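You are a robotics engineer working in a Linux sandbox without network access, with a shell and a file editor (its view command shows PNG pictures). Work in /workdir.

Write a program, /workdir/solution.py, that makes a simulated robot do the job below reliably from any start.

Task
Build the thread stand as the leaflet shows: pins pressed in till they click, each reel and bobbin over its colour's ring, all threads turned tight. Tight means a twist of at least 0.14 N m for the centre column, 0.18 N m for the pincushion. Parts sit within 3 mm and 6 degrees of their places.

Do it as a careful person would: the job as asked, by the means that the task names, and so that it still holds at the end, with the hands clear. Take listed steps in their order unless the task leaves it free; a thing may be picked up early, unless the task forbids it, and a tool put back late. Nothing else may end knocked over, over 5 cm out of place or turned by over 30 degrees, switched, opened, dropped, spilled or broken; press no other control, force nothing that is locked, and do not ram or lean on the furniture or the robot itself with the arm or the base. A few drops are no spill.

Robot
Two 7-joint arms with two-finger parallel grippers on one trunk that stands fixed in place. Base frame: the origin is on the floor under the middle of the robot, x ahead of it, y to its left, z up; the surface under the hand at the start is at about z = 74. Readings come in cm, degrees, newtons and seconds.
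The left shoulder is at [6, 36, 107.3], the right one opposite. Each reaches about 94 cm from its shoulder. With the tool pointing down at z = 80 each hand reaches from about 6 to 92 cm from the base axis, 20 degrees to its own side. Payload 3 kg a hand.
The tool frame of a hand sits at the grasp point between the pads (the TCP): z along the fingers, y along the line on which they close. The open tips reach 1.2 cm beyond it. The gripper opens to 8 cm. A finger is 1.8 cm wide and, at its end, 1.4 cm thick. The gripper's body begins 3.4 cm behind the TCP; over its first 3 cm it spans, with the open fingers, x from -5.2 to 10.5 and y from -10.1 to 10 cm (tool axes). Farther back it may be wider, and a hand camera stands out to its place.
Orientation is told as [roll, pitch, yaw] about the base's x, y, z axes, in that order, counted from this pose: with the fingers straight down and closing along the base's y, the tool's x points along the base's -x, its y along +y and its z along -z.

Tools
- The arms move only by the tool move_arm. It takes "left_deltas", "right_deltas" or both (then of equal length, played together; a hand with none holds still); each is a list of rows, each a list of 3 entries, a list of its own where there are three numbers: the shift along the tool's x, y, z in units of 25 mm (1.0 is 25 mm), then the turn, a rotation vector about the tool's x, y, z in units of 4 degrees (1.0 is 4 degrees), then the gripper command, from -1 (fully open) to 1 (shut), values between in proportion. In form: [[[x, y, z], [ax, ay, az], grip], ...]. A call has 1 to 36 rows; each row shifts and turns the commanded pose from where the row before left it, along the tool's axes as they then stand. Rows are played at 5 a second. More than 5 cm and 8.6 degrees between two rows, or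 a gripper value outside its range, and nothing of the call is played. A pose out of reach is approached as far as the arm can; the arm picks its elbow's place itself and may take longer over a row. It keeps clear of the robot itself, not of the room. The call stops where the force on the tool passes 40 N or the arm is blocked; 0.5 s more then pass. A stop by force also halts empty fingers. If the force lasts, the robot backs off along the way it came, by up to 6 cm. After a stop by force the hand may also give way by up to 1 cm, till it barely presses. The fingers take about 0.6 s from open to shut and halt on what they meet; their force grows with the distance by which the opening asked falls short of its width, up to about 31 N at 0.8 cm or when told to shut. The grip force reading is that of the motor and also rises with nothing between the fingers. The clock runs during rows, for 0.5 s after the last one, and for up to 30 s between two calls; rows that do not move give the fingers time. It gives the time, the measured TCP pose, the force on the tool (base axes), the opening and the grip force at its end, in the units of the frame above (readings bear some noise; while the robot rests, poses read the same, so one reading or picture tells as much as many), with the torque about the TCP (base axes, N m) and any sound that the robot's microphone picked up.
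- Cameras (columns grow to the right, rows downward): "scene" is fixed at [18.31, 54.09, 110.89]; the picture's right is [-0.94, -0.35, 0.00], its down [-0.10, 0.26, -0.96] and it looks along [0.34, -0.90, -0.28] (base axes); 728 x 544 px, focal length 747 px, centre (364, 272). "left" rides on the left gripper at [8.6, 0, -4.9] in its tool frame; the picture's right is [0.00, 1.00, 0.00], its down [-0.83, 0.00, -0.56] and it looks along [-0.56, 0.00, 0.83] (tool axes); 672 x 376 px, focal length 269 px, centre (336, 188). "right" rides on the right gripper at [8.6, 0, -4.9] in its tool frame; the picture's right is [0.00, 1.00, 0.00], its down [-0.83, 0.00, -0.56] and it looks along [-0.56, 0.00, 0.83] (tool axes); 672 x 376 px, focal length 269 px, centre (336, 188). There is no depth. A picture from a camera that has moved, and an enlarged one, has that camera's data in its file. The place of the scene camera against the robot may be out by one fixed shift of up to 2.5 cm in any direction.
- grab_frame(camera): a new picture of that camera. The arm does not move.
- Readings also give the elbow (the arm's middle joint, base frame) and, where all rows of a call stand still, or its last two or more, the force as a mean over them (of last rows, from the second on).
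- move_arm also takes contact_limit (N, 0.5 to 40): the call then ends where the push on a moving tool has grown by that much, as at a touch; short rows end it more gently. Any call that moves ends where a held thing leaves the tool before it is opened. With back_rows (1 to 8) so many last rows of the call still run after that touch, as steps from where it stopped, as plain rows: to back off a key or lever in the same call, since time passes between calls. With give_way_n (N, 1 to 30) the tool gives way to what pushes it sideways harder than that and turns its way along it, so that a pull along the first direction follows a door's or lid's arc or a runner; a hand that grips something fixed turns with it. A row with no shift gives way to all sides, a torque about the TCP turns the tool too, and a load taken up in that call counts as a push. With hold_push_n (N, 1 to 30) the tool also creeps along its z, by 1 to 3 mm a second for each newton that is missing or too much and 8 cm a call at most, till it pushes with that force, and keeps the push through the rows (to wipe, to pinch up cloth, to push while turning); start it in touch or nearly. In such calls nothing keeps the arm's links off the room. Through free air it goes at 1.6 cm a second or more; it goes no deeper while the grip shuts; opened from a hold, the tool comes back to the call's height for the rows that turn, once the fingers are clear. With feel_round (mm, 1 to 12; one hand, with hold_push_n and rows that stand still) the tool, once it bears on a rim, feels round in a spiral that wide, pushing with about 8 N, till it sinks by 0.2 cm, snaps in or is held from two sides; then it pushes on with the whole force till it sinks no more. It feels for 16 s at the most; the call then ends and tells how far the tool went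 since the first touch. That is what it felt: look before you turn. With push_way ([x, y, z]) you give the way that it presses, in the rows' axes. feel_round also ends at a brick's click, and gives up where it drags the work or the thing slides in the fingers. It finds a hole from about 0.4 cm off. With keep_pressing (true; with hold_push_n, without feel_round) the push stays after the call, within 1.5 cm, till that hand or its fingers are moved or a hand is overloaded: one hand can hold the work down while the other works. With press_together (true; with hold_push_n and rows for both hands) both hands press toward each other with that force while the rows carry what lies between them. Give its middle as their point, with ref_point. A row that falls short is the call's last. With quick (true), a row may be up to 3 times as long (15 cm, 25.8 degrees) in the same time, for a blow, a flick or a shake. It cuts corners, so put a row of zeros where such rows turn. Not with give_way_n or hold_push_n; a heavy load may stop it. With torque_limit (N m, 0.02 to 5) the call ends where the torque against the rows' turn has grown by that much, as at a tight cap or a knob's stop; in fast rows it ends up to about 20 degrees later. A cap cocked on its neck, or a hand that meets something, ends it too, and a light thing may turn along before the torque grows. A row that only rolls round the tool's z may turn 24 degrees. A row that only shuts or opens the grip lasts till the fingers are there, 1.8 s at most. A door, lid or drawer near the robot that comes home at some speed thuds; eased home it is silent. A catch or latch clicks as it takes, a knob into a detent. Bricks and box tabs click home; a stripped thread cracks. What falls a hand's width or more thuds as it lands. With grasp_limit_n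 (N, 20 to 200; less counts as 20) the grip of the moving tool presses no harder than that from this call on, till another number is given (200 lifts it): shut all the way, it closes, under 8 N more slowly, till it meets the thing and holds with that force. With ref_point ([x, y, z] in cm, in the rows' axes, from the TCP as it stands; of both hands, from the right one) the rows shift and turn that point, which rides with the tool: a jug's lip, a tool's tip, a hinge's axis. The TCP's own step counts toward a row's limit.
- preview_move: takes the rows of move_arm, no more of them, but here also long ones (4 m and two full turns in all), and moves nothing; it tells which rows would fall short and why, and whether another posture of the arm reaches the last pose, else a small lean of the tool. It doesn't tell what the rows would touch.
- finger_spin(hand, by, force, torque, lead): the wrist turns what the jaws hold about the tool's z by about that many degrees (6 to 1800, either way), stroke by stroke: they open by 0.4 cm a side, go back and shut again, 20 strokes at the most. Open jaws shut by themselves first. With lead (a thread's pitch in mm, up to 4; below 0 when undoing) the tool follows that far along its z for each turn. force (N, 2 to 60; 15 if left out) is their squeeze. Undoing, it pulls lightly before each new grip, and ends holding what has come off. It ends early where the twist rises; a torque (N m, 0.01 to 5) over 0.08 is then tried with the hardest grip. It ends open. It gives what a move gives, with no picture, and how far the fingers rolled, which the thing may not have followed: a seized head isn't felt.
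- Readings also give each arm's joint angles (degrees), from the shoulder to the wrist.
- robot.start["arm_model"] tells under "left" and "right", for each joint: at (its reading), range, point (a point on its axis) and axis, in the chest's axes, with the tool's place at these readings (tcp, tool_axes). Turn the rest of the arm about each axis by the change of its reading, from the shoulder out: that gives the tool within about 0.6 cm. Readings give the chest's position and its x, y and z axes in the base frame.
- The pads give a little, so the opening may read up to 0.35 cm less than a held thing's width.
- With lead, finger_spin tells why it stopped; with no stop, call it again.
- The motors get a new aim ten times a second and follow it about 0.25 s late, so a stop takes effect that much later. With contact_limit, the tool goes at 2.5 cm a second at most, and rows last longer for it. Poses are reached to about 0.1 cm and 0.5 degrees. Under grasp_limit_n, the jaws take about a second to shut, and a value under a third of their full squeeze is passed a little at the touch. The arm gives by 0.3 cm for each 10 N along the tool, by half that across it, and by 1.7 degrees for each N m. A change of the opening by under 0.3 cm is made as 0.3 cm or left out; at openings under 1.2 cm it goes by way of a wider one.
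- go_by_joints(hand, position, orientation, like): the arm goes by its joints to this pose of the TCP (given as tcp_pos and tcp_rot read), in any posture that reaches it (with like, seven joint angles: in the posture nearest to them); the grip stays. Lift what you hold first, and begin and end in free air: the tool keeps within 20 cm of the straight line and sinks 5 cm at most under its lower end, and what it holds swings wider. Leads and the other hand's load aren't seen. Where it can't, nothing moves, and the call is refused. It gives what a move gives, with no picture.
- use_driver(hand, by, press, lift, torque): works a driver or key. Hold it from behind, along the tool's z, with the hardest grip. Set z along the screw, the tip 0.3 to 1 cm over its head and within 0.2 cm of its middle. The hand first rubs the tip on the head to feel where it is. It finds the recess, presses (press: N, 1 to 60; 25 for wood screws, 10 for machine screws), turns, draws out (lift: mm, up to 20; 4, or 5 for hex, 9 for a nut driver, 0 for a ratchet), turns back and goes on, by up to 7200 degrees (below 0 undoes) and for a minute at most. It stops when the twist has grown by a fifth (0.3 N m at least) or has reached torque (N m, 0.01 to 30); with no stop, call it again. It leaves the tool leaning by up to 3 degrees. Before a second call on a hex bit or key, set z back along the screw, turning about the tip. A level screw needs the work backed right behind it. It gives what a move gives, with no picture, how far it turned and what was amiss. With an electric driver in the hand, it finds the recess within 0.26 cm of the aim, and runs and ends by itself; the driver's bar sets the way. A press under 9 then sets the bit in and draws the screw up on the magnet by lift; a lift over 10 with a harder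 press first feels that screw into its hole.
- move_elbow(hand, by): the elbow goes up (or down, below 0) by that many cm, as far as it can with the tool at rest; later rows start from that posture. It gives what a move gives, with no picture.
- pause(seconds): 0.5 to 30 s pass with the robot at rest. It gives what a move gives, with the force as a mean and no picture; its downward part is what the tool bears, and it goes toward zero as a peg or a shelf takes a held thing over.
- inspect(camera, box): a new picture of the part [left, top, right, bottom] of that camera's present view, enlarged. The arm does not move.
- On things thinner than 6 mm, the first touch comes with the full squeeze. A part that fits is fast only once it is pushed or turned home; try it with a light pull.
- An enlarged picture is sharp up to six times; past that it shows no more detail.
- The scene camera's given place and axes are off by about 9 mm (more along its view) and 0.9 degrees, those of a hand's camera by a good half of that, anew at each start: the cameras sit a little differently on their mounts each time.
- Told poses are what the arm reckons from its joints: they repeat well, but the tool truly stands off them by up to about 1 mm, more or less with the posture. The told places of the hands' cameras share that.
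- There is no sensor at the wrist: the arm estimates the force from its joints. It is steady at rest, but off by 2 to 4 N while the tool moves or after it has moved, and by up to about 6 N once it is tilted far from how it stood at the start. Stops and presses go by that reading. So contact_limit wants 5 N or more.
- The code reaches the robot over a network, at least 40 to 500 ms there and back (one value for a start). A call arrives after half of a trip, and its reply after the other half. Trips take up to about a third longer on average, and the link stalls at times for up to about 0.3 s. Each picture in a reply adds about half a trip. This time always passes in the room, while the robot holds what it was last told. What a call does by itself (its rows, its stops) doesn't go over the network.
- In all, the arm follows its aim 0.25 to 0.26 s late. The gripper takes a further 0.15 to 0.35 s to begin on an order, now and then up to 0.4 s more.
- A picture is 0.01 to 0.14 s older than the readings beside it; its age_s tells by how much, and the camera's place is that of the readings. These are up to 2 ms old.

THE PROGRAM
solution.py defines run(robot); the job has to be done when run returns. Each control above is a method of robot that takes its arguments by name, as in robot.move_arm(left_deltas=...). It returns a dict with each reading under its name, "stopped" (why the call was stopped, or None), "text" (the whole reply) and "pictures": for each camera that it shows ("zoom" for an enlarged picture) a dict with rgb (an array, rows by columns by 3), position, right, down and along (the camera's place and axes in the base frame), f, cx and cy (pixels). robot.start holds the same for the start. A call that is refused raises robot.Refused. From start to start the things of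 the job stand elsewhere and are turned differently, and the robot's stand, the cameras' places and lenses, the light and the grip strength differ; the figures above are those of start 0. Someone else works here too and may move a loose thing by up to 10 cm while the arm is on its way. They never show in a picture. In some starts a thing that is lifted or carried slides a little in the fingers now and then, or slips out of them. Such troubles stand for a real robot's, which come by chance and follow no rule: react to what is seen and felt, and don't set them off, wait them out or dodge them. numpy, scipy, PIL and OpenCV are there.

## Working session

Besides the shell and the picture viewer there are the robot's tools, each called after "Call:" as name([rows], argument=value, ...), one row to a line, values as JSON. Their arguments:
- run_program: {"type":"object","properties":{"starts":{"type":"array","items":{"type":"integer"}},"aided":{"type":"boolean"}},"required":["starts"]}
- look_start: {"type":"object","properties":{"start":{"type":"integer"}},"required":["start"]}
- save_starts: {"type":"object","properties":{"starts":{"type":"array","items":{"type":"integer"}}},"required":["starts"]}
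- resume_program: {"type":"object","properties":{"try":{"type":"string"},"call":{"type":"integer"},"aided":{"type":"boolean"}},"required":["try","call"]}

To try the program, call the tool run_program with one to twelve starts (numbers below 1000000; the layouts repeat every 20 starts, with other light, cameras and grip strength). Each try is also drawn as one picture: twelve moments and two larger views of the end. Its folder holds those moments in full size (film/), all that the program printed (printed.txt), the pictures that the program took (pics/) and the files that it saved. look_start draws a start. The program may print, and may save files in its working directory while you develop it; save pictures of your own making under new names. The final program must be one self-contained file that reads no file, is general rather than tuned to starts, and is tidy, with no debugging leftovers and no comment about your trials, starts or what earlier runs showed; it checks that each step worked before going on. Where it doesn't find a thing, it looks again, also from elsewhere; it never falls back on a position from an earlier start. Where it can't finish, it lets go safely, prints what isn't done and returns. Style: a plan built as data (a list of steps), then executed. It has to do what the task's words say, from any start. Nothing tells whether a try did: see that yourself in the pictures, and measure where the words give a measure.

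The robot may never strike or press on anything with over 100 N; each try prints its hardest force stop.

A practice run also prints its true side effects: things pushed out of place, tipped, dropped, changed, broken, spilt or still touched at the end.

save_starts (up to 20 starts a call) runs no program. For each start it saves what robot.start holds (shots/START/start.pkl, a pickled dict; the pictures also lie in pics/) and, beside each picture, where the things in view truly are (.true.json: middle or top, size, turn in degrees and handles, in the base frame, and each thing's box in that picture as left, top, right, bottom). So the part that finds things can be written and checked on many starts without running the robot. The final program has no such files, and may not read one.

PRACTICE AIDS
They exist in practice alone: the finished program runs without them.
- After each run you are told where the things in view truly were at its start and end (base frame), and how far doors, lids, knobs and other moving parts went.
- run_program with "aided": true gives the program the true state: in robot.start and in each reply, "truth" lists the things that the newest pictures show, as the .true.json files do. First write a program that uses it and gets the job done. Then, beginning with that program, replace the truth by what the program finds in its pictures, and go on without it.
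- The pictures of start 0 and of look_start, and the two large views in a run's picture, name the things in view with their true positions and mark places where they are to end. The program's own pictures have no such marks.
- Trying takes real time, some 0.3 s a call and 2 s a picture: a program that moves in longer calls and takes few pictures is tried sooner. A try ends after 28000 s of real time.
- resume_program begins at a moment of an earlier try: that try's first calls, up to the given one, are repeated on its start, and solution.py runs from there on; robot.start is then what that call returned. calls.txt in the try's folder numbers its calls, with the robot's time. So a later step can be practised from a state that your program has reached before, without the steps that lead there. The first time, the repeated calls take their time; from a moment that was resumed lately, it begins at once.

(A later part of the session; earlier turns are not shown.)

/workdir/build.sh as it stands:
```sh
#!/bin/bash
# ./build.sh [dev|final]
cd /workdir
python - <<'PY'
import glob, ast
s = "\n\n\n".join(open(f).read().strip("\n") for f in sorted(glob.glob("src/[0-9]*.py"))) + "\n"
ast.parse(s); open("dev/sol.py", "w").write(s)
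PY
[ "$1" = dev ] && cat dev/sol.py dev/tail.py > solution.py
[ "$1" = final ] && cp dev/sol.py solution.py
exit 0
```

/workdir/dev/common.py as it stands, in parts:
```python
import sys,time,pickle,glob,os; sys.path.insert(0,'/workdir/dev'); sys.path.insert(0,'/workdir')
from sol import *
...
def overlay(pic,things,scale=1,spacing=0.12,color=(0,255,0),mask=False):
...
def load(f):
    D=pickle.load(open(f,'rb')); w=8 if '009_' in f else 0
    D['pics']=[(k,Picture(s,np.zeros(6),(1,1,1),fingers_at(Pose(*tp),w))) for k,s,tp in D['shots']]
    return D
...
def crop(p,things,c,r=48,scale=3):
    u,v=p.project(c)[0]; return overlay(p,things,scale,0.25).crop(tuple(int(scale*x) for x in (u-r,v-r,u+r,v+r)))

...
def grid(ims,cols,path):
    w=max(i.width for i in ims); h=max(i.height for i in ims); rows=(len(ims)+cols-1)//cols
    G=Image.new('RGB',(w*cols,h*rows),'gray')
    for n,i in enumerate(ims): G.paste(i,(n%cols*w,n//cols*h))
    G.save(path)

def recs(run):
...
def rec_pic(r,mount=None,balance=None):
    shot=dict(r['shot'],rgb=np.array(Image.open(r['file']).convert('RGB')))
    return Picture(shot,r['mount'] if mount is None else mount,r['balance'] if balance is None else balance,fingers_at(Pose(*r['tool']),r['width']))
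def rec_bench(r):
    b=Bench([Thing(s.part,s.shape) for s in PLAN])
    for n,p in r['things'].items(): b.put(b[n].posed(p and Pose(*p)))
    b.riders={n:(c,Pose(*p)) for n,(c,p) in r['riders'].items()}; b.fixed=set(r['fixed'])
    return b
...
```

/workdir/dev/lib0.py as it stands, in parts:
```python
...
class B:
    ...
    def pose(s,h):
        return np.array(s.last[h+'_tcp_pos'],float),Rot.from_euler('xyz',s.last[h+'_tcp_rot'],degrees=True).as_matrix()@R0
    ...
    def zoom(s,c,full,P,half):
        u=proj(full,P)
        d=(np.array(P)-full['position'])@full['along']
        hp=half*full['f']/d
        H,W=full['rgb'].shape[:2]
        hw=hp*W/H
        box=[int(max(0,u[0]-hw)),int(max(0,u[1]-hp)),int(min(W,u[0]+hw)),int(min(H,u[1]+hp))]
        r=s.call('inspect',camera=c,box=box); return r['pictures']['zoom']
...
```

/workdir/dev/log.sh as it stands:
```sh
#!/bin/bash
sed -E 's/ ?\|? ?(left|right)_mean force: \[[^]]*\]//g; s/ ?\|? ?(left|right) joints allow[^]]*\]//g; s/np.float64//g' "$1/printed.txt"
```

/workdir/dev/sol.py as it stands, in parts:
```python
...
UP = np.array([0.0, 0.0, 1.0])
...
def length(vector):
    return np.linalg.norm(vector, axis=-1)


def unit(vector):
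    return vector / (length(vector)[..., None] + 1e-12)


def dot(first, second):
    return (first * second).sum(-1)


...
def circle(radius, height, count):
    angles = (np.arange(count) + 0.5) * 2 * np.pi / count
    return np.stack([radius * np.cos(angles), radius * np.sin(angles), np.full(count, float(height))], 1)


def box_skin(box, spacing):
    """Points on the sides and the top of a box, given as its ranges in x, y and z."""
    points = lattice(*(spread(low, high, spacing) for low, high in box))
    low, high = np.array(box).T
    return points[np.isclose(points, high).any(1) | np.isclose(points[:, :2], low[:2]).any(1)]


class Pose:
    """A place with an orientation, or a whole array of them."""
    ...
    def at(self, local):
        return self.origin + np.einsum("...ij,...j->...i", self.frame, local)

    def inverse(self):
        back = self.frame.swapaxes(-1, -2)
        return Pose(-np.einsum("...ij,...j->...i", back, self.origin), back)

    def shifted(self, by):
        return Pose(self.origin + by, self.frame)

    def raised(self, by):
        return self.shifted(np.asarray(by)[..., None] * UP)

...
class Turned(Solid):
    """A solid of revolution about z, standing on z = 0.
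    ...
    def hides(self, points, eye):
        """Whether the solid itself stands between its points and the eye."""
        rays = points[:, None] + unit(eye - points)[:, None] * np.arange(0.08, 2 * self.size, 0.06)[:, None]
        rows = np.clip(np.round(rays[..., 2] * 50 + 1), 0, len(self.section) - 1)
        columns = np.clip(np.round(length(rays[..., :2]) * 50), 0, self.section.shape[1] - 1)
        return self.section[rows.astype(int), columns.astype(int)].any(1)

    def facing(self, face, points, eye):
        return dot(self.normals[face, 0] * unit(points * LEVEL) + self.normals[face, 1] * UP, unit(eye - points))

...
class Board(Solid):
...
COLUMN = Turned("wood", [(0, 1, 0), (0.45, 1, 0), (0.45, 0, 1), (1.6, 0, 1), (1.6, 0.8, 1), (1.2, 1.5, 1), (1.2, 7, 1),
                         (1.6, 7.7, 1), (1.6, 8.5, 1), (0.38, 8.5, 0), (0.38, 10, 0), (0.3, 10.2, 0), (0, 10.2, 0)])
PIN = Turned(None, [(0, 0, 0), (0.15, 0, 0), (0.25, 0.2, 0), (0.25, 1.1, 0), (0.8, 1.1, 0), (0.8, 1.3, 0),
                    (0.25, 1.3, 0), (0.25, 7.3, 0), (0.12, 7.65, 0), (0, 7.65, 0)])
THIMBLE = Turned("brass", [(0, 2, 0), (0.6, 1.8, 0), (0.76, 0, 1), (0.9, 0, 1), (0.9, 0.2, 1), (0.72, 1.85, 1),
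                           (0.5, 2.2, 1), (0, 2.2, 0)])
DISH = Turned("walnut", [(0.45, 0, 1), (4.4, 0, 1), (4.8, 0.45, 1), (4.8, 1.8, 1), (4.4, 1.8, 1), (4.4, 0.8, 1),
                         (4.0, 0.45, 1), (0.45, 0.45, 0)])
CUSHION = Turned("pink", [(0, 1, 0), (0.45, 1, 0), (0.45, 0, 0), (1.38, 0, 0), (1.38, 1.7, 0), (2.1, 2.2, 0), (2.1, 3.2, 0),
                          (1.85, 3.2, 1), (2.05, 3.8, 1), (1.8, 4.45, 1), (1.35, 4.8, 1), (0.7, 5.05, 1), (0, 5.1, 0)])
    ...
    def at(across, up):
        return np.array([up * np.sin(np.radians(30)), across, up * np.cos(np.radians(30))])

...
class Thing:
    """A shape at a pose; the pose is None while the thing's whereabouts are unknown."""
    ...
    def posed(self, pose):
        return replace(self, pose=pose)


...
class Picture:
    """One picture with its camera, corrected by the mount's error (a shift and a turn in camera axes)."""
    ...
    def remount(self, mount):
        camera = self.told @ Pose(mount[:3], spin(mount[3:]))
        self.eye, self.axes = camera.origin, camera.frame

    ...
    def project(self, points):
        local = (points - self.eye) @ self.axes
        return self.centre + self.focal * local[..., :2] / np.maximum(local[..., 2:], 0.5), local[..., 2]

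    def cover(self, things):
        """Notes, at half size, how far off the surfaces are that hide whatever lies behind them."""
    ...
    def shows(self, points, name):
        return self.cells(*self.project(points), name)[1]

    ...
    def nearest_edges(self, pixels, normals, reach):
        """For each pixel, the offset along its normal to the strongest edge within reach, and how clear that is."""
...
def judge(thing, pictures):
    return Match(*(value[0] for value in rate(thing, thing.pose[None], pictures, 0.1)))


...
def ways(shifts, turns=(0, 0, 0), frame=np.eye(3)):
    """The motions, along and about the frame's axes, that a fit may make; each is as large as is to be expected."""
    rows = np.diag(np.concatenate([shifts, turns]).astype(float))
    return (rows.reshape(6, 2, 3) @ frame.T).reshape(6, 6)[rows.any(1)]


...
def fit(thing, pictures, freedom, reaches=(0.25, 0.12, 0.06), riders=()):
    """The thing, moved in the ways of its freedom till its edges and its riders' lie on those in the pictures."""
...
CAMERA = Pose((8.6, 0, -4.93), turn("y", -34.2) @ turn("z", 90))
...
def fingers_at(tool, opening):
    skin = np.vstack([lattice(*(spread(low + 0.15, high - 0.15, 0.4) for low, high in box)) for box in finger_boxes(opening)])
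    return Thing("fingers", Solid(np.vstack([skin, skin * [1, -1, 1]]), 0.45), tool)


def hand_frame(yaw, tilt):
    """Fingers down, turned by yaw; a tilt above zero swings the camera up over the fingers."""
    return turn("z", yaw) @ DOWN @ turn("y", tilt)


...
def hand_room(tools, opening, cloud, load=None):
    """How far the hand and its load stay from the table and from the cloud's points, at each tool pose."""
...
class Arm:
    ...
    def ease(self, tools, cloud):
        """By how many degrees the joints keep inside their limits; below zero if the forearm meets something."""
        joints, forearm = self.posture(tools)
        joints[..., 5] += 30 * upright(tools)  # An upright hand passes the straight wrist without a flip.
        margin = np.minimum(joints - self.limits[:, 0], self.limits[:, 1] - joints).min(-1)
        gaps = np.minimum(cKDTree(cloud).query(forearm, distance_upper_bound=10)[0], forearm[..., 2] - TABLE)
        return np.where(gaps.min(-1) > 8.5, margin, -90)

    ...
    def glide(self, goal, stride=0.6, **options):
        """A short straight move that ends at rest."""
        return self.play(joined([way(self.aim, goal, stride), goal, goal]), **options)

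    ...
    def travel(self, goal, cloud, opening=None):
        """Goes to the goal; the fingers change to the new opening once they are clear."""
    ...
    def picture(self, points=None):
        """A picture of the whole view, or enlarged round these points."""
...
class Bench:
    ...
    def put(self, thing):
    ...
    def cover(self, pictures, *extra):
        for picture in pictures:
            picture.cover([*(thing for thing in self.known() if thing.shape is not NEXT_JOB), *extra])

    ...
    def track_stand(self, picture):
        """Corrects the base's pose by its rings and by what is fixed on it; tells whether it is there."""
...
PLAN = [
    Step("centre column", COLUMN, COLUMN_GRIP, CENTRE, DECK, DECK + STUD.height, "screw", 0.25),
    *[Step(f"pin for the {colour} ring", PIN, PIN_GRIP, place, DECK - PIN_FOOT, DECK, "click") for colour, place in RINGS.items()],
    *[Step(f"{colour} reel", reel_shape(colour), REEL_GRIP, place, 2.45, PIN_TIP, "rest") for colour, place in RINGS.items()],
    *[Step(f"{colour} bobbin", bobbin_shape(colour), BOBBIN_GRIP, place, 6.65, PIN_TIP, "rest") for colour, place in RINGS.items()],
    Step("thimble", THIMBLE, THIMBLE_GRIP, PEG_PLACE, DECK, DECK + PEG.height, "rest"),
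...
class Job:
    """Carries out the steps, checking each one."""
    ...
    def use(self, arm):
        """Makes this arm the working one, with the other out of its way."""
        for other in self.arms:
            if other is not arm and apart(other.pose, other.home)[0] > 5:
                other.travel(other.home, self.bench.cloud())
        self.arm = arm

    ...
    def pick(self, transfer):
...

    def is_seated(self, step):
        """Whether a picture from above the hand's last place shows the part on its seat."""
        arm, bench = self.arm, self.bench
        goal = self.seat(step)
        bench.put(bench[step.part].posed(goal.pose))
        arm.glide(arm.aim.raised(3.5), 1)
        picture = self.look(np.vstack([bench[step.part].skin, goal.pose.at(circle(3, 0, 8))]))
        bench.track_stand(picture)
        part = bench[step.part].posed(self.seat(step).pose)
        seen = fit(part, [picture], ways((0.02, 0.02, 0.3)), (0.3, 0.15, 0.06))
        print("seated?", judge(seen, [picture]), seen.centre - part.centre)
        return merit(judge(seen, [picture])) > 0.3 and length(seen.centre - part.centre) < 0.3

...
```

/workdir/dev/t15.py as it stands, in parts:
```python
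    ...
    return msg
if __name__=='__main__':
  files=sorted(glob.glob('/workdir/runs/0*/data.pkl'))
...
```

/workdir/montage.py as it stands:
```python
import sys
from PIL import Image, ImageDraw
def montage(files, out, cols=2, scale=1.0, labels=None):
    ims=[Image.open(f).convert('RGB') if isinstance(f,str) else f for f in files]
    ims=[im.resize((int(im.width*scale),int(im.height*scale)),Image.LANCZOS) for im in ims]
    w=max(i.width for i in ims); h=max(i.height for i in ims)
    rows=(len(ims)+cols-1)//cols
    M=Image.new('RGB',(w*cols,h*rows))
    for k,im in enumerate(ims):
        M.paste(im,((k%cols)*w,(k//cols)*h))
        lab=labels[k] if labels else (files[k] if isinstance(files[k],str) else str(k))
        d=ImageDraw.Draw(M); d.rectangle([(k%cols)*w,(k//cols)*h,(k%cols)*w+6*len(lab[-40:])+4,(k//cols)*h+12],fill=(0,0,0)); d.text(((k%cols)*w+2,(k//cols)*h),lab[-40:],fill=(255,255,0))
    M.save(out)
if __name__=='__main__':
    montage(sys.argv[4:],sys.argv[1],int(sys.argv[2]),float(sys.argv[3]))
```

View /workdir/pics/a.png

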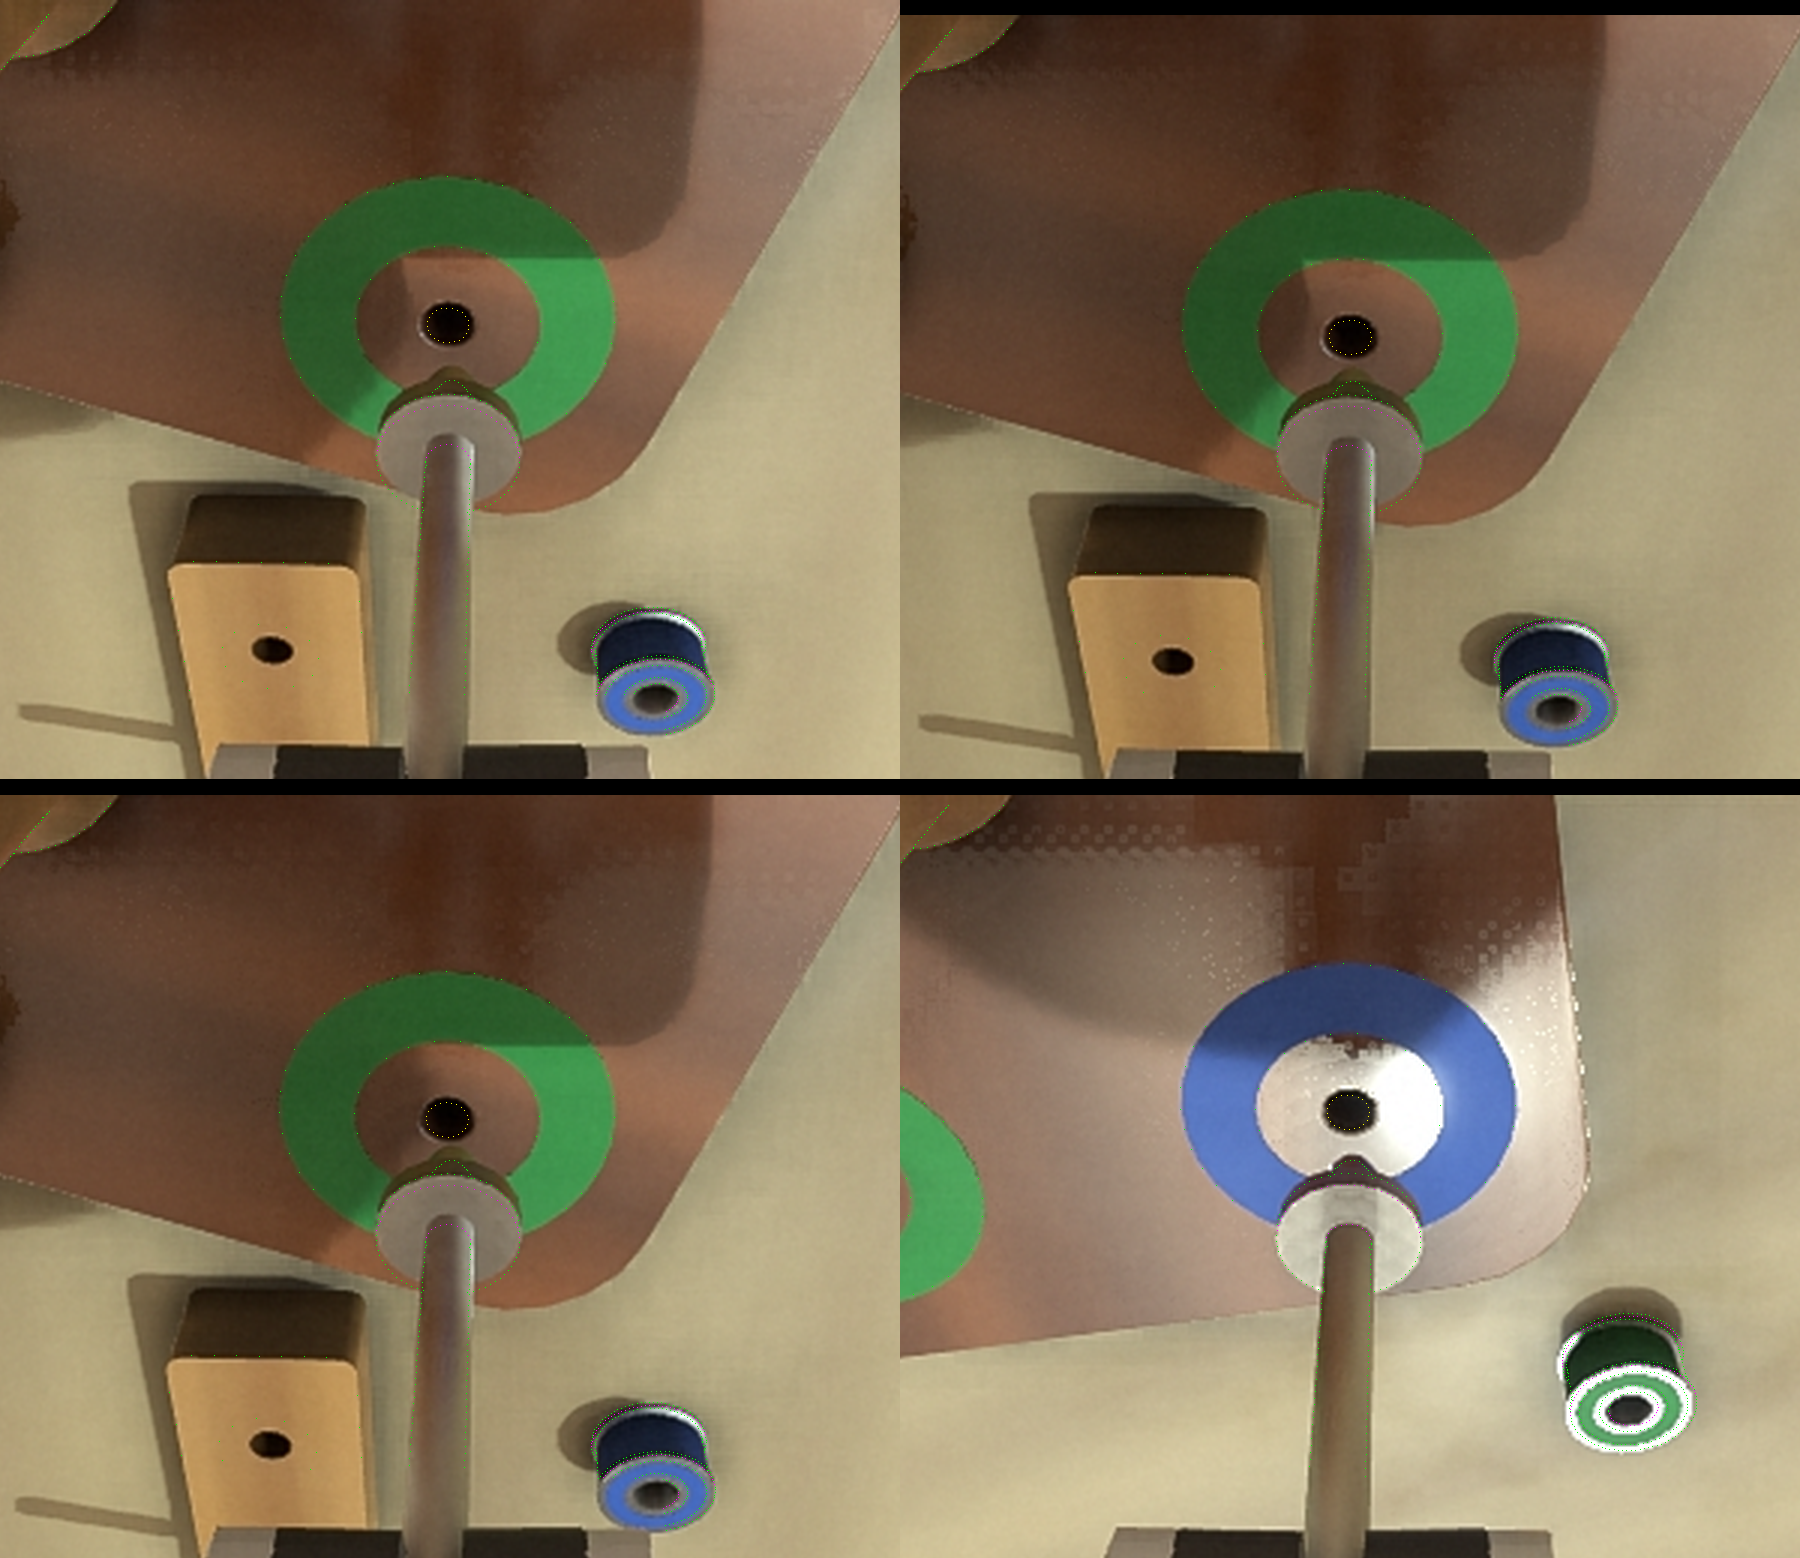

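```bash
cd /workdir && cat > dev/rims.py <<'EOF'
import sys; sys.path.insert(0,'/workdir/dev')
from common import *
np.set_printoptions(precision=2,suppress=True)
def rims(shape,views,reach=0.15):
    for face,(r0,z0) in enumerate(shape.corners):
        if r0==0: continue
        v=np.zeros(2)
        for rc in (reach,reach*0.6,0.05):
            prs=[]
            for t,p in views:
                eye=t.pose.inverse().at(p.eye); rim=circle(r0,z0,120)
                be,af=shape.facing(face-1,rim,eye)>0,shape.facing(face,rim,eye)>0
                ok=((be!=af)|(be&af&(shape.normals[face-1]@shape.normals[face]<0.75)))&~shape.hides(rim,eye)&p.shows(t.pose.at(rim),t.name)
                if ok.sum()<6: continue
                U=circle(1,0,120)[ok]; f=lambda v,U=U,t=t,p=p:p.project(t.pose.at(U*(r0+v[0])+UP*(z0+v[1])))[0]
                px=f(v); tg=p.project(t.pose.at(U*(r0+v[0])+UP*(z0+v[1])+0.01*np.cross(UP,U)))[0]-px; nm=unit(tg[:,::-1]*[1,-1])
                sc=p.focal/length(t.centre-p.eye); off,cl=p.nearest_edges(px,nm,max(1.5,rc*sc)); prs.append((f,px+nm*off[:,None],nm,cl))
            if not prs: break
            res=least_squares(lambda v:np.concatenate([v/0.3]+[dot(f(v)-g,nm)*cl for f,g,nm,cl in prs]),v,loss='cauchy',f_scale=0.6); v=res.x
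        if prs: print('  ',face,(r0,z0),'->',np.array([r0,z0])+v,'n',sum(int(c.sum()) for *_,c in prs),'med',round(np.median(np.abs(res.fun)),2))
def seated_views(runs,pick):
    out=[]
    for run in runs:
        R=recs(run); ks=sorted(R)
        for i,n in enumerate(ks):
            r=R[n]
            if not r['tag'].startswith('is_seated'): continue
            b=rec_bench(r); p=rec_pic(r)
            step=[s for s in PLAN if s.part not in r['riders'] or r['riders'][s.part][0]!='base'][0]
            if not pick(step): continue
            b.cover([p]); b.fixed={'stud','peg'}
            if step.shape in (PIN,COLUMN): b.track_stand(p)
            else: b.put(rec_bench(R[[k for k in ks if R[k]['tag'].startswith('pick')][1]])['base'])
            out.append((b[step.part].posed(b['base'].pose@Pose((*step.place,step.height))),p))
    return out
if __name__=='__main__':
    runs=['015_start21','015_start23']
    for name,f in (('pin',lambda s:s.shape is PIN),('column',lambda s:s.shape is COLUMN),('thimble',lambda s:s.shape is THIMBLE),('dish',lambda s:s.shape is DISH),('cushion',lambda s:s.shape is CUSHION),('reel',lambda s:'reel' in s.part),('bobbin',lambda s:'bobbin' in s.part)):
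        V=seated_views(runs,f); print(name,len(V)); rims(V[0][0].shape,V)
EOF
./build.sh; python dev/rims.py | sed 's/np.float64//g'
```

```text
pin 8
   4 ((0.8), (1.1)) -> [0.8  1.39] n 442 med 0.49
   5 ((0.8), (1.3)) -> [0.8 1.4] n 825 med 0.33
   6 ((0.25), (1.3)) -> [0.27 1.4 ] n 587 med 0.41
   7 ((0.25), (7.3)) -> [0.23 7.27] n 48 med 0.24
   8 ((0.12), (7.65)) -> [0.06 7.7 ] n 509 med 0.21
column 2
   3 ((1.6), (0.0)) -> [ 1.59 -0.02] n 106 med 0.08
   4 ((1.6), (0.8)) -> [1.6  0.78] n 59 med 0.09
   5 ((1.2), (1.5)) -> [1.19 1.53] n 6 med 0.1
   6 ((1.2), (7.0)) -> [1.22 7.08] n 4 med 0.23
   7 ((1.6), (7.7)) -> [1.6  7.68] n 57 med 0.27
   8 ((1.6), (8.5)) -> [1.6  8.49] n 200 med 0.35
   9 ((0.38), (8.5)) -> [0.4  8.55] n 125 med 0.31
   10 ((0.38), (10.0)) -> [ 0.4  10.05] n 28 med 0.31
   11 ((0.3), (10.2)) -> [ 0.3  10.19] n 231 med 0.5
thimble 2
   3 ((0.9), (0.0)) -> [ 0.77 -1.05] n 42 med 0.65
   4 ((0.9), (0.2)) -> [1.05 0.18] n 7 med 0.06
   5 ((0.72), (1.85)) -> [0.54 2.4 ] n 71 med 0.64
   6 ((0.5), (2.2)) -> [0.57 2.27] n 144 med 0.46
dish 2
   2 ((4.8), (0.45)) -> [4.78 0.43] n 35 med 0.1
   3 ((4.8), (1.8)) -> [4.79 1.81] n 101 med 0.09
   4 ((4.4), (1.8)) -> [4.37 1.8 ] n 106 med 0.15
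   5 ((4.4), (0.8)) -> [4.6  0.57] n 79 med 0.23
   7 ((0.45), (0.45)) -> [0.47 0.56] n 98 med 0.36
cushion 2
   3 ((1.38), (0.0)) -> [ 1.42 -0.06] n 101 med 0.32
   5 ((2.1), (2.2)) -> [2.12 1.96] n 88 med 0.29
   6 ((2.1), (3.2)) -> [2.15 3.39] n 93 med 0.6
   7 ((1.85), (3.2)) -> [1.87 3.18] n 45 med 0.37
   8 ((2.05), (3.8)) -> [2.07 3.67] n 38 med 0.24
   9 ((1.8), (4.45)) -> [1.84 4.35] n 62 med 0.5
   10 ((1.35), (4.8)) -> [1.38 4.69] n 36 med 0.51
reel 8
   3 ((1.6), (0.0)) -> [1.6  0.17] n 366 med 0.73
   4 ((1.6), (0.3)) -> [1.56 0.37] n 431 med 0.81
   5 ((1.54), (0.3)) -> [1.52 0.28] n 400 med 0.87
   6 ((1.54), (3.9)) -> [1.56 4.05] n 63 med 0.65
   7 ((1.6), (3.9)) -> [1.62 4.07] n 281 med 0.71
   8 ((1.6), (4.2)) -> [1.63 4.14] n 607 med 0.63
   11 ((0.43), (4.2)) -> [0.45 4.28] n 345 med 0.3
bobbin 8
   3 ((1.05), (0.0)) -> [0.99 0.  ] n 330 med 0.69
   4 ((1.05), (0.08)) -> [1.02 0.04] n 418 med 0.81
   5 ((0.98), (0.08)) -> [0.97 0.11] n 367 med 1.04
   6 ((0.98), (1.1)) -> [1.03 1.09] n 69 med 0.49
   7 ((1.05), (1.1)) -> [0.98 1.11] n 344 med 0.79
   8 ((1.05), (1.18)) -> [0.97 1.15] n 685 med 1.27
   11 ((0.41), (1.18)) -> [0.45 1.22] n 400 med 1.05
```

```bash
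cd /workdir && cat > dev/shape_run.py <<'EOF'


def run(robot):
    import pickle
    job = Job(robot)
    T = {t["name"]: t for t in robot.start["truth"]}
    print(list(T))
    cam = robot.start["pictures"]["scene"]
    arm = job.arms[0]
    for a in job.arms:
        a.glide(a.aim.raised(max(0, 106 - a.aim.height)), 3)
    job.use(arm)
    out = []
    for target, tilt, dist in (((68.5, -53.76, 76.5), 48, 15), ((59.4, -54.4, 75.1), 42, 13), ((65.5, -44.5, 75.0), 40, 17)):
        for yaw in (30, 70):
            hand = Pose(frame=hand_frame(yaw, tilt)); c = hand @ CAMERA
            tool = hand.shifted(np.array(target) - dist * c.axis - c.origin)
            tool = tool.raised(max(0, 82 - tool.height))
            cloud = np.array([[68.5, -53.76, 79.5], [65.5, -44.5, 76]])
            arm.travel(tool, cloud, 8)
            arm.picture(np.array(target) + circle(3.2, 0, 8) + np.array([[0, 0, 2.5], [0, 0, -2.5]] * 4))
    for box in ([500, 270, 620, 360],):
        robot.inspect(camera="scene", box=box)
EOF
ls runs/00[3-8]*/pics | head -60
```

```text
runs/003_start0/pics:
000_left.json
000_left.png
000_right.json
000_right.png
000_scene.json
000_scene.png
004_scene.json
004_scene.png
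005_zoom.json
005_zoom.png
006_left.json
006_left.png
011_scene.json
011_scene.png
012_zoom.json
012_zoom.png
013_left.json
013_left.png
017_scene.json
017_scene.png
018_zoom.json
018_zoom.png
019_left.json
019_left.png
023_scene.json
023_scene.png
024_zoom.json
024_zoom.png
025_left.json
025_left.png
026_left.json
026_left.png

runs/004_start0/pics:
000_left.json
000_left.png
000_right.json
000_right.png
000_scene.json
000_scene.png
004_right.json
004_right.png
005_zoom.json
005_zoom.png
007_right.json
007_right.png
008_zoom.json
008_zoom.png
011_right.json
011_right.png
012_zoom.json
012_zoom.png
014_right.json
014_right.png
015_zoom.json
015_zoom.png
019_right.json
019_right.png
020_zoom.json
```

```bash
cd /workdir && cat dev/sol.py dev/shape_run.py > solution.py; dev/log.sh runs/015_start21 | grep calibrate_camera | grep -v picture
```

```text
   calibrate_camera right [-0.35 -0.20 -0.21 -0.09 -0.10 -0.25] [1.03 1.00 0.96] base [66.07 -25.85 74.03] 30.6 (11s)
   calibrate_camera left [0.39 0.10 -0.11 -0.61 -0.12 -0.13] [0.98 1.00 1.06] base [66.07 -25.86 74.04] 30.5 (9s)
```

Call:
run_program(starts=[21], aided=true)

```text
start 21: the program crashed; ended at 8 s after 3 calls; force stops 0; side effects: none; picture: runs/016_start21/film.png
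truly, at the start (base frame, cm): stand base middle [66.1, -25.9, 75.8], turned 31.0 degrees; red reel middle [82.9, 1.7, 76.1], turned -90.0 degrees; red bobbin middle [56.0, -44.9, 74.6], turned -18.0 degrees; yellow reel middle [54.8, 1.4, 76.1], turned 85.0 degrees; yellow bobbin middle [50.9, -11.5, 74.6], turned -3.0 degrees; blue reel middle [47.2, -6.0, 76.1], turned 7.0 degrees; blue bobbin middle [59.7, -10.9, 74.6], turned 132.0 degrees; green reel middle [69.2, 0.9, 76.1], turned -146.0 degrees; green bobbin middle [50.0, -34.7, 74.6], turned -175.0 degrees; thimble middle [59.4, -54.4, 75.1], turned 23.0 degrees; button dish middle [65.5, -44.5, 74.9], turned 90.0 degrees; reel pin middle [64.5, 3.5, 78.4], turned 90.0 degrees; reel pin middle [64.5, -1.5, 78.4], turned 90.0 degrees; reel pin middle [64.5, -6.5, 78.4], turned 90.0 degrees; reel pin middle [64.5, -11.5, 78.4], turned 90.0 degrees; centre column middle [47.7, -47.3, 75.6], turned 57.0 degrees
truly, at the end (base frame, cm): stand base middle [66.1, -25.9, 75.8], turned 31.0 degrees; red reel middle [82.9, 1.7, 76.1], turned -90.0 degrees; red bobbin middle [56.0, -44.9, 74.6], turned -18.0 degrees; yellow reel middle [54.8, 1.4, 76.1], turned 85.0 degrees; yellow bobbin middle [50.9, -11.5, 74.6], turned -3.0 degrees; blue reel middle [47.2, -6.0, 76.1], turned 7.0 degrees; blue bobbin middle [59.7, -10.9, 74.6], turned 132.0 degrees; green reel middle [69.2, 0.9, 76.1], turned -146.0 degrees; green bobbin middle [50.0, -34.7, 74.6], turned -175.0 degrees; thimble middle [59.4, -54.4, 75.1], turned 23.0 degrees; button dish middle [65.5, -44.5, 74.9], turned 90.0 degrees; reel pin middle [64.5, 3.5, 78.4], turned 90.0 degrees; reel pin middle [64.5, -1.5, 78.4], turned 90.0 degrees; reel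 pin middle [64.5, -6.5, 78.4], turned 90.0 degrees; reel pin middle [64.5, -11.5, 78.4], turned 90.0 degrees; centre column middle [47.7, -47.3, 75.6], turned 57.0 degrees
['stand base', 'red reel', 'red bobbin', 'yellow reel', 'yellow bobbin', 'blue reel', 'blue bobbin', 'green reel', 'green bobbin', 'thimble', 'button dish', 'reel pin', 'centre column']
Traceback (most recent call last):
  File "solution.py", line 1634, in run
    arm.travel(tool, cloud, 8)
    ~~~~~~~~~~^^^^^^^^^^^^^^^^
  File "solution.py", line 844, in travel
    up, across, down = self.route(goal, cloud, opening)
                       ~~~~~~~~~~^^^^^^^^^^^^^^^^^^^^^^
  File "solution.py", line 838, in route
    raise Trouble(f"the {self.side} arm finds no clear way")
<run_path>.Trouble: the right arm finds no clear way
```

```bash
cd /workdir && cat > dev/shape_run.py <<'EOF'


def run(robot):
    job = Job(robot)
    arm = job.arms[0]
    for a in job.arms:
        a.glide(a.aim.raised(max(0, 106 - a.aim.height)), 3)
    job.use(arm)
    cloud = np.vstack([box_skin(((66, 71), (-56, -51), (74, 79.5)), 1), box_skin(((60, 71), (-50, -39), (74, 76)), 1), box_skin(((43, 53), (-52, -42), (74, 77.5)), 1),
                       box_skin(((58, 61), (-56, -53), (74, 76.5)), 1), box_skin(((55, 78), (-38, -14), (74, 78)), 1), box_skin(((82, 95), (-50, 0), (74, 100)), 1)])
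    for target, dist in (((68.5, -53.76, 76.5), 19), ((59.4, -54.4, 75.1), 19)):
        n = 0
        for yaw, tilt in product((0, 30, -30), (-35, -28)):
            hand = Pose(frame=hand_frame(yaw, tilt)); c = hand @ CAMERA
            tool = hand.shifted(np.array(target) - dist * c.axis - c.origin)
            tool = tool.raised(max(0, 84 - tool.height))
            if arm.ease(tool, cloud) > 0 and hand_room(tool[None], 8, cloud)[0] > 1.2 and n < 2:
                arm.travel(tool, cloud, 8); n += 1
                local = (arm.pose @ CAMERA).inverse().at(np.array(target)); u, v = arm.view / 2 + arm.focal * local[:2] / local[2]
                robot.inspect(camera="right", box=[int(u - 84), int(v - 47), int(u + 84), int(v + 47)])
                print(target, yaw, tilt)
EOF
cat dev/sol.py dev/shape_run.py > solution.py
```

```text
(no output)
```

Call:
run_program(starts=[21], aided=true)

```text
start 21: the program ran to its end; ended at 22 s after 11 calls; force stops 0; side effects: none; picture: runs/017_start21/film.png
truly, at the start (base frame, cm): stand base middle [66.1, -25.9, 75.8], turned 31.0 degrees; red reel middle [82.9, 1.7, 76.1], turned -90.0 degrees; red bobbin middle [56.0, -44.9, 74.6], turned -18.0 degrees; yellow reel middle [54.8, 1.4, 76.1], turned 85.0 degrees; yellow bobbin middle [50.9, -11.5, 74.6], turned -3.0 degrees; blue reel middle [47.2, -6.0, 76.1], turned 7.0 degrees; blue bobbin middle [59.7, -10.9, 74.6], turned 132.0 degrees; green reel middle [69.2, 0.9, 76.1], turned -146.0 degrees; green bobbin middle [50.0, -34.7, 74.6], turned -175.0 degrees; thimble middle [59.4, -54.4, 75.1], turned 23.0 degrees; button dish middle [65.5, -44.5, 74.9], turned 90.0 degrees; reel pin middle [64.5, 3.5, 78.4], turned 90.0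 degrees; reel pin middle [64.5, -1.5, 78.4], turned 90.0 degrees; reel pin middle [64.5, -6.5, 78.4], turned 90.0 degrees; reel pin middle [64.5, -11.5, 78.4], turned 90.0 degrees; centre column middle [47.7, -47.3, 75.6], turned 57.0 degrees
truly, at the end (base frame, cm): stand base middle [66.1, -25.9, 75.8], turned 31.0 degrees; red reel middle [82.9, 1.7, 76.1], turned -90.0 degrees; red bobbin middle [56.0, -44.9, 74.6], turned -18.0 degrees; yellow reel middle [54.8, 1.4, 76.1], turned 85.0 degrees; yellow bobbin middle [50.9, -11.5, 74.6], turned -3.0 degrees; blue reel middle [47.2, -6.0, 76.1], turned 7.0 degrees; blue bobbin middle [59.7, -10.9, 74.6], turned 132.0 degrees; green reel middle [69.2, 0.9, 76.1], turned -146.0 degrees; green bobbin middle [50.0, -34.7, 74.6], turned -175.0 degrees; thimble middle [59.4, -54.4, 75.1], turned 23.0 degrees; button dish middle [65.5, -44.5, 74.9], turned 90.0 degrees; reel pin middle [64.5, 3.5, 78.4], turned 90.0 degrees; reel pin middle [64.5, -1.5, 78.4], turned 90.0 degrees; reel pin middle [64.5, -6.5, 78.4], turned 90.0 degrees; reel pin middle [64.5, -11.5, 78.4], turned 90.0 degrees; centre column middle [47.7, -47.3, 75.6], turned 57.0 degrees
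(68.5, -53.76, 76.5) 30 -35
(68.5, -53.76, 76.5) 30 -28
(59.4, -54.4, 75.1) 30 -35
(59.4, -54.4, 75.1) 30 -28
```

```bash
cd /workdir && cat > dev/t30.py <<'EOF'
import sys,json; sys.path.insert(0,'/workdir/dev')
from common import *
from rims import rims
mount=np.array([-0.35,-0.20,-0.21,-0.09,-0.10,-0.25])
st=json.load(open('/workdir/runs/017_start21/pics/000_right.json'))
def pics():
    out=[]
    for j in sorted(glob.glob('/workdir/runs/017_start21/pics/*zoom.json')):
        s=json.load(open(j)); s['rgb']=np.array(Image.open(j[:-5]+'.png').convert('RGB'))
        out.append(Picture(s,mount,(1.03,1,0.96),fingers_at(Pose((0,0,0)),8)))
    return out
if __name__=='__main__':
    P=pics(); ims=[]
    for sh,c,ps in ((CUSHION,(68.5,-53.76,74),P[:2]),(THIMBLE,(59.4,-54.4,74),P[2:])):
        t=fit(Thing('x',sh,Pose(c)),ps,ways((0.3,0.3,0.1)),(0.3,0.15,0.06)); print(t.pose.origin,judge(t,ps))
        rims(sh,[(t,p) for p in ps])
        for p in ps:
            u,v=p.project(t.centre)[0]; r=180 if sh is CUSHION else 90; k=450/r
            ims.append(overlay(p,[t],k,0.06).crop(tuple(int(k*x) for x in (u-r,v-r,u+r,v+r))))
    grid(ims,2,'/workdir/pics/a.png')
EOF
python dev/t30.py | sed 's/np.float64//g'
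```

```text
[ 68.52 -53.73  73.95] Match(edges=(0.6568368116002298), colour=(0.9333747362763422), shown=(1.9999999999999996))
   3 ((1.38), (0.0)) -> [1.38 0.13] n 94 med 0.51
   4 ((1.38), (1.7)) -> [2.02 2.07] n 58 med 0.5
   5 ((2.1), (2.2)) -> [2.07 2.09] n 93 med 0.48
   6 ((2.1), (3.2)) -> [2.07 3.26] n 115 med 0.86
   7 ((1.85), (3.2)) -> [1.86 3.2 ] n 107 med 0.85
   8 ((2.05), (3.8)) -> [2.03 3.82] n 21 med 0.37
   9 ((1.8), (4.45)) -> [1.77 4.53] n 22 med 0.48
   10 ((1.35), (4.8)) -> [1.09 5.03] n 42 med 0.29
   11 ((0.7), (5.05)) -> [1.4  4.91] n 50 med 0.22
[ 59.6  -54.18  73.81] Match(edges=(0.8909174511174511), colour=(0.9711518462111316), shown=(1.9999999999999996))
   3 ((0.9), (0.0)) -> [0.91 0.02] n 115 med 0.67
   5 ((0.72), (1.85)) -> [0.75 1.84] n 19 med 0.27
   6 ((0.5), (2.2)) -> [0.51 2.18] n 235 med 0.95
```

View /workdir/pics/a.png

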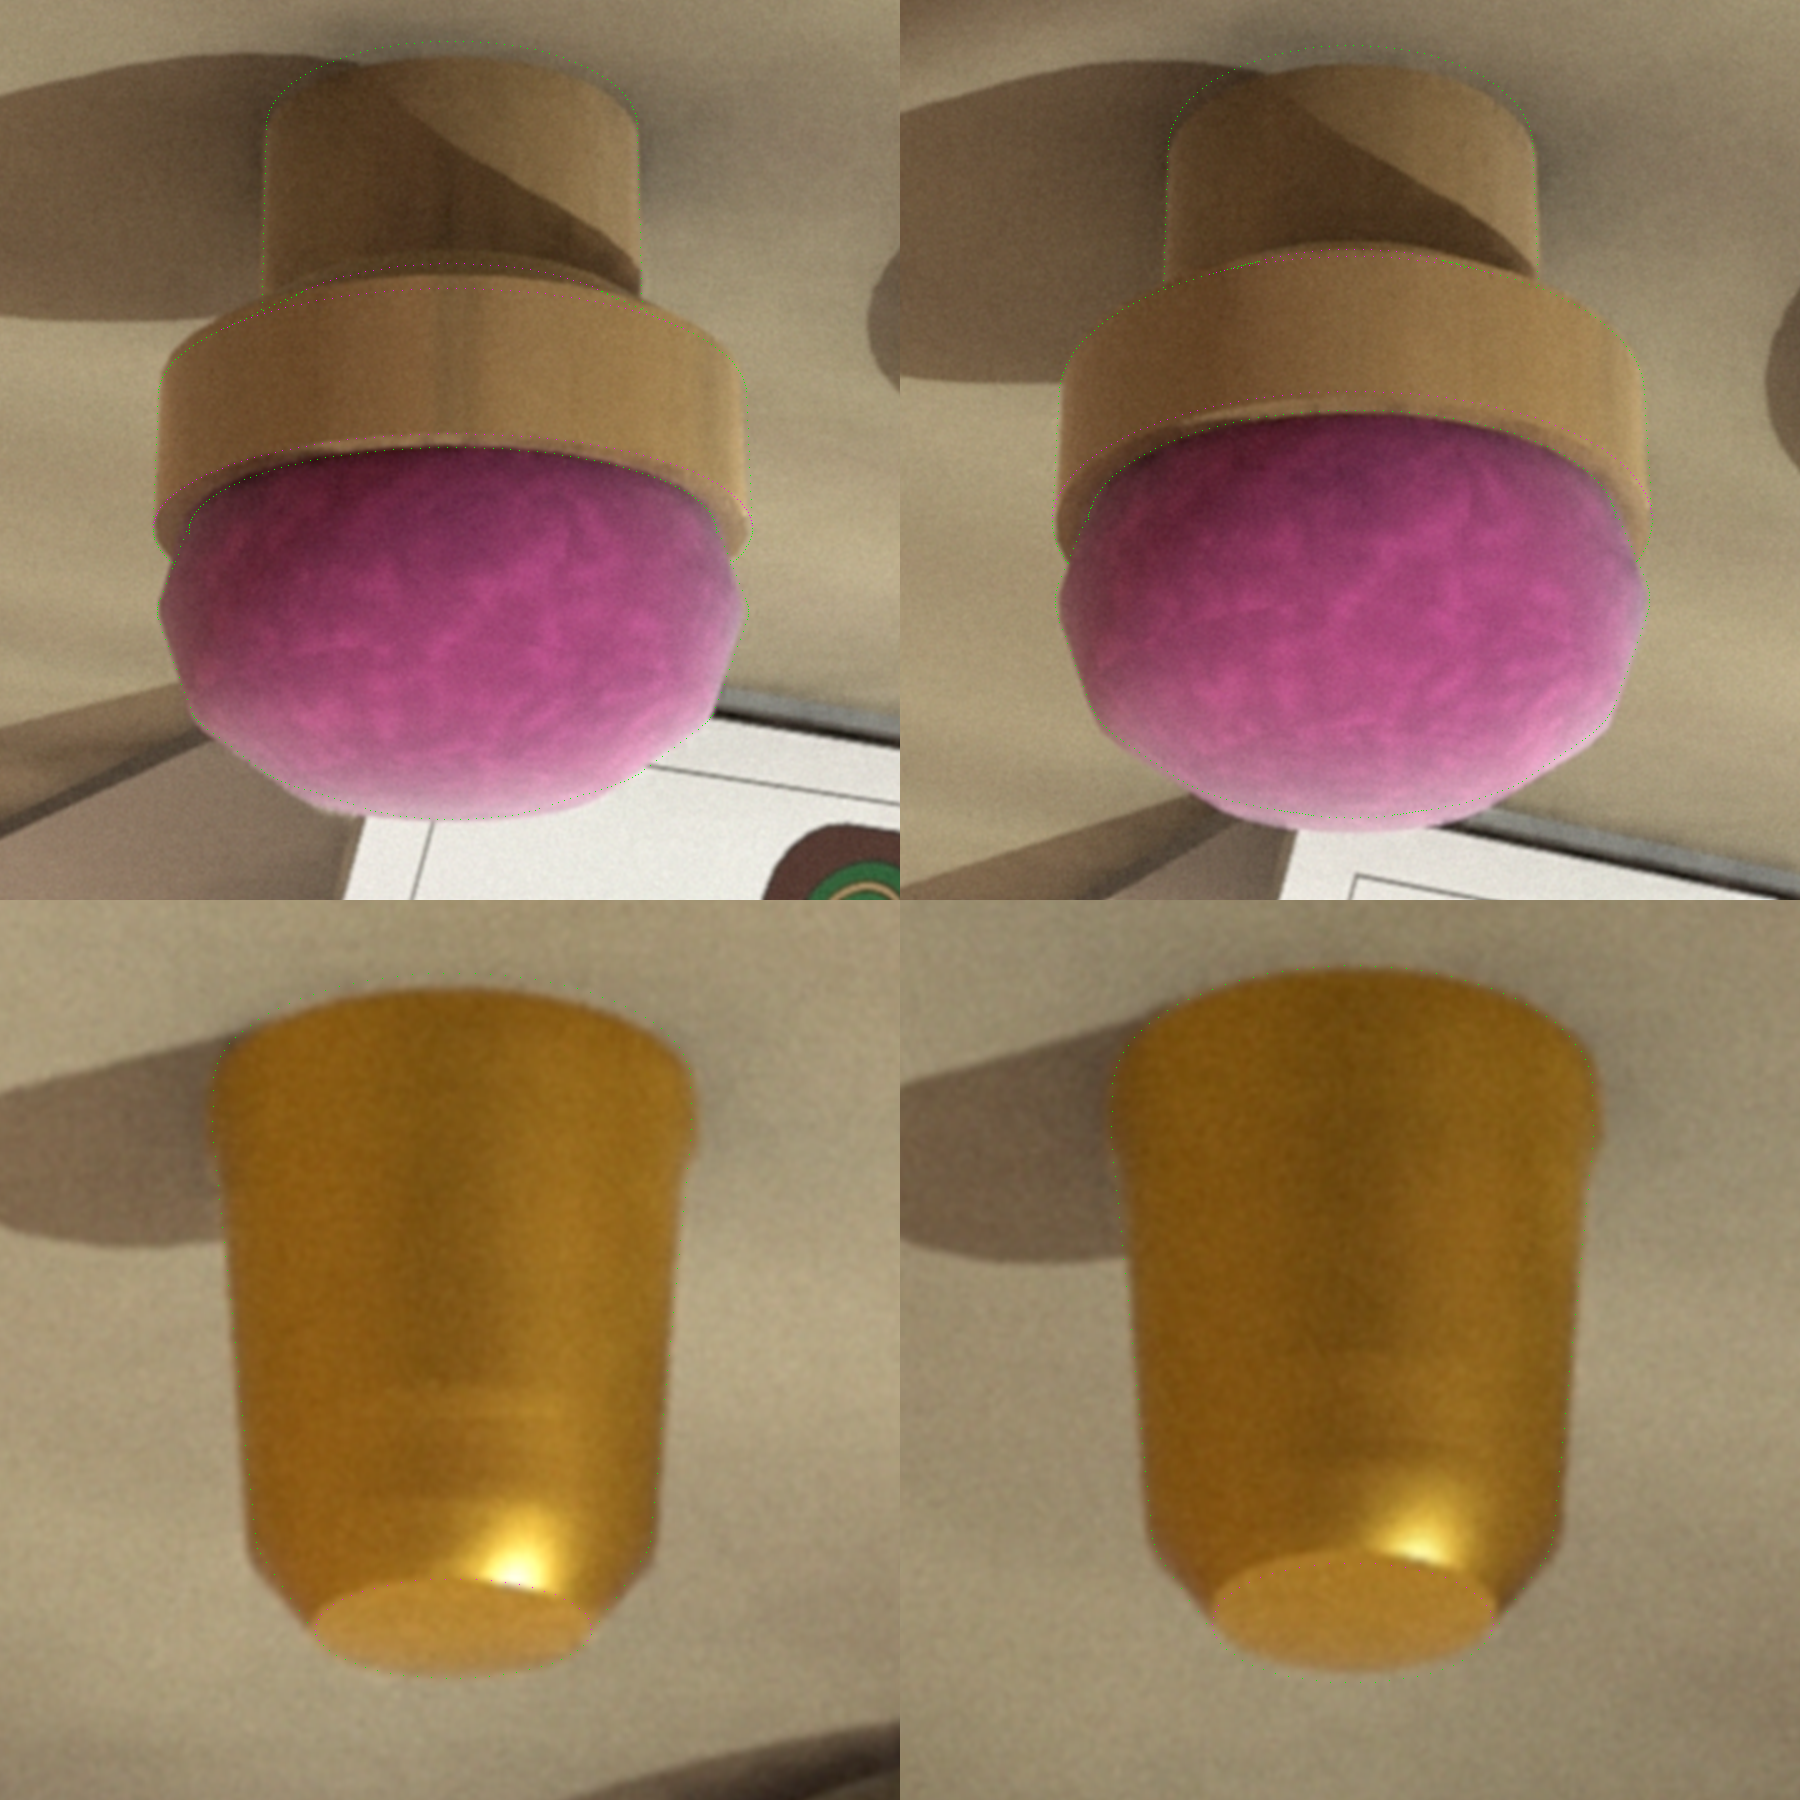

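```bash
cd /workdir && cat > dev/t31.py <<'EOF'
import sys,json; sys.path.insert(0,'/workdir/dev')
from common import *
from rims import rims, seated_views
from t30 import pics
P=pics()[:2]; R=recs('015_start21'); P.append(rec_pic(R[295]))
S=[rec_pic(r) for r in R.values() if r['n']<26]
for p in S: p.remount(R[295]['mount'])
sh=Turned("pink", [(0, 1, 0), (0.45, 1, 0), (0.45, 0, 0), (1.4, 0, 0), (1.4, 1.6, 0), (1.9,1.9,0), (2.1, 2.1, 0), (2.1, 3.0, 0),(2.0,3.1,0),
                          (1.85, 3.1, 1), (2.03, 3.65, 1), (1.8, 4.35, 1), (1.05, 4.85, 1), (0, 5.0, 0)])
t=fit(Thing('x',sh,Pose((68.5,-53.76,74))),P+S,ways((0.3,0.3,0)),(0.3,0.15,0.06)); print(t.pose.origin,judge(t,P))
rims(sh,[(t,p) for p in P],0.1)
V=[(Thing(a.name,sh,a.pose),p) for a,p in seated_views(['015_start21','015_start23'],lambda s:s.shape is CUSHION)]
V=[(fit(a,[p],ways((0.1,0.1,0))),p) for a,p in V]
print([a.pose.origin for a,p in V]); rims(sh,V,0.1)
ims=[]
for a,p,r in [(t,P[0],180),(t,P[2],70),(*V[0],150),(*V[1],150)]:
    u,v=p.project(a.centre)[0]; k=450/r
    ims.append(overlay(p,[a],k,0.04).crop(tuple(int(k*x) for x in (u-r,v-r,u+r,v+r))))
grid(ims,2,'/workdir/pics/a.png')
EOF
python dev/t31.py | sed 's/np.float64//g'
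```

```text
[ 68.6  -53.67  74.  ] Match(edges=(0.7319076608169686), colour=(0.997956254443184), shown=(2.999999999999999))
   3 ((1.4), (0.0)) -> [1.4  0.03] n 143 med 0.33
   4 ((1.4), (1.6)) -> [2.03 1.97] n 37 med 0.28
   5 ((1.9), (1.9)) -> [1.86 1.84] n 42 med 0.45
   6 ((2.1), (2.1)) -> [2.09 2.01] n 143 med 0.37
   7 ((2.1), (3.0)) -> [2.09 3.12] n 172 med 0.36
   8 ((2.0), (3.1)) -> [2.09 3.18] n 161 med 0.88
   9 ((1.85), (3.1)) -> [1.89 3.12] n 150 med 0.43
   10 ((2.03), (3.65)) -> [2.04 3.72] n 42 med 0.23
   11 ((1.8), (4.35)) -> [1.79 4.42] n 87 med 0.27
   12 ((1.05), (4.85)) -> [1.21 4.88] n 86 med 0.43
[array([ 66.02, -25.75,  85.19]), array([ 66.1 , -28.91,  85.16])]
   3 ((1.4), (0.0)) -> [1.4  0.09] n 103 med 0.11
   6 ((2.1), (2.1)) -> [2.09 2.06] n 98 med 0.17
   7 ((2.1), (3.0)) -> [2.1  3.18] n 102 med 0.3
   8 ((2.0), (3.1)) -> [2.1  3.18] n 87 med 0.29
   9 ((1.85), (3.1)) -> [1.89 3.15] n 80 med 0.25
   10 ((2.03), (3.65)) -> [2.04 3.76] n 50 med 0.26
   11 ((1.8), (4.35)) -> [1.78 4.47] n 107 med 0.58
```

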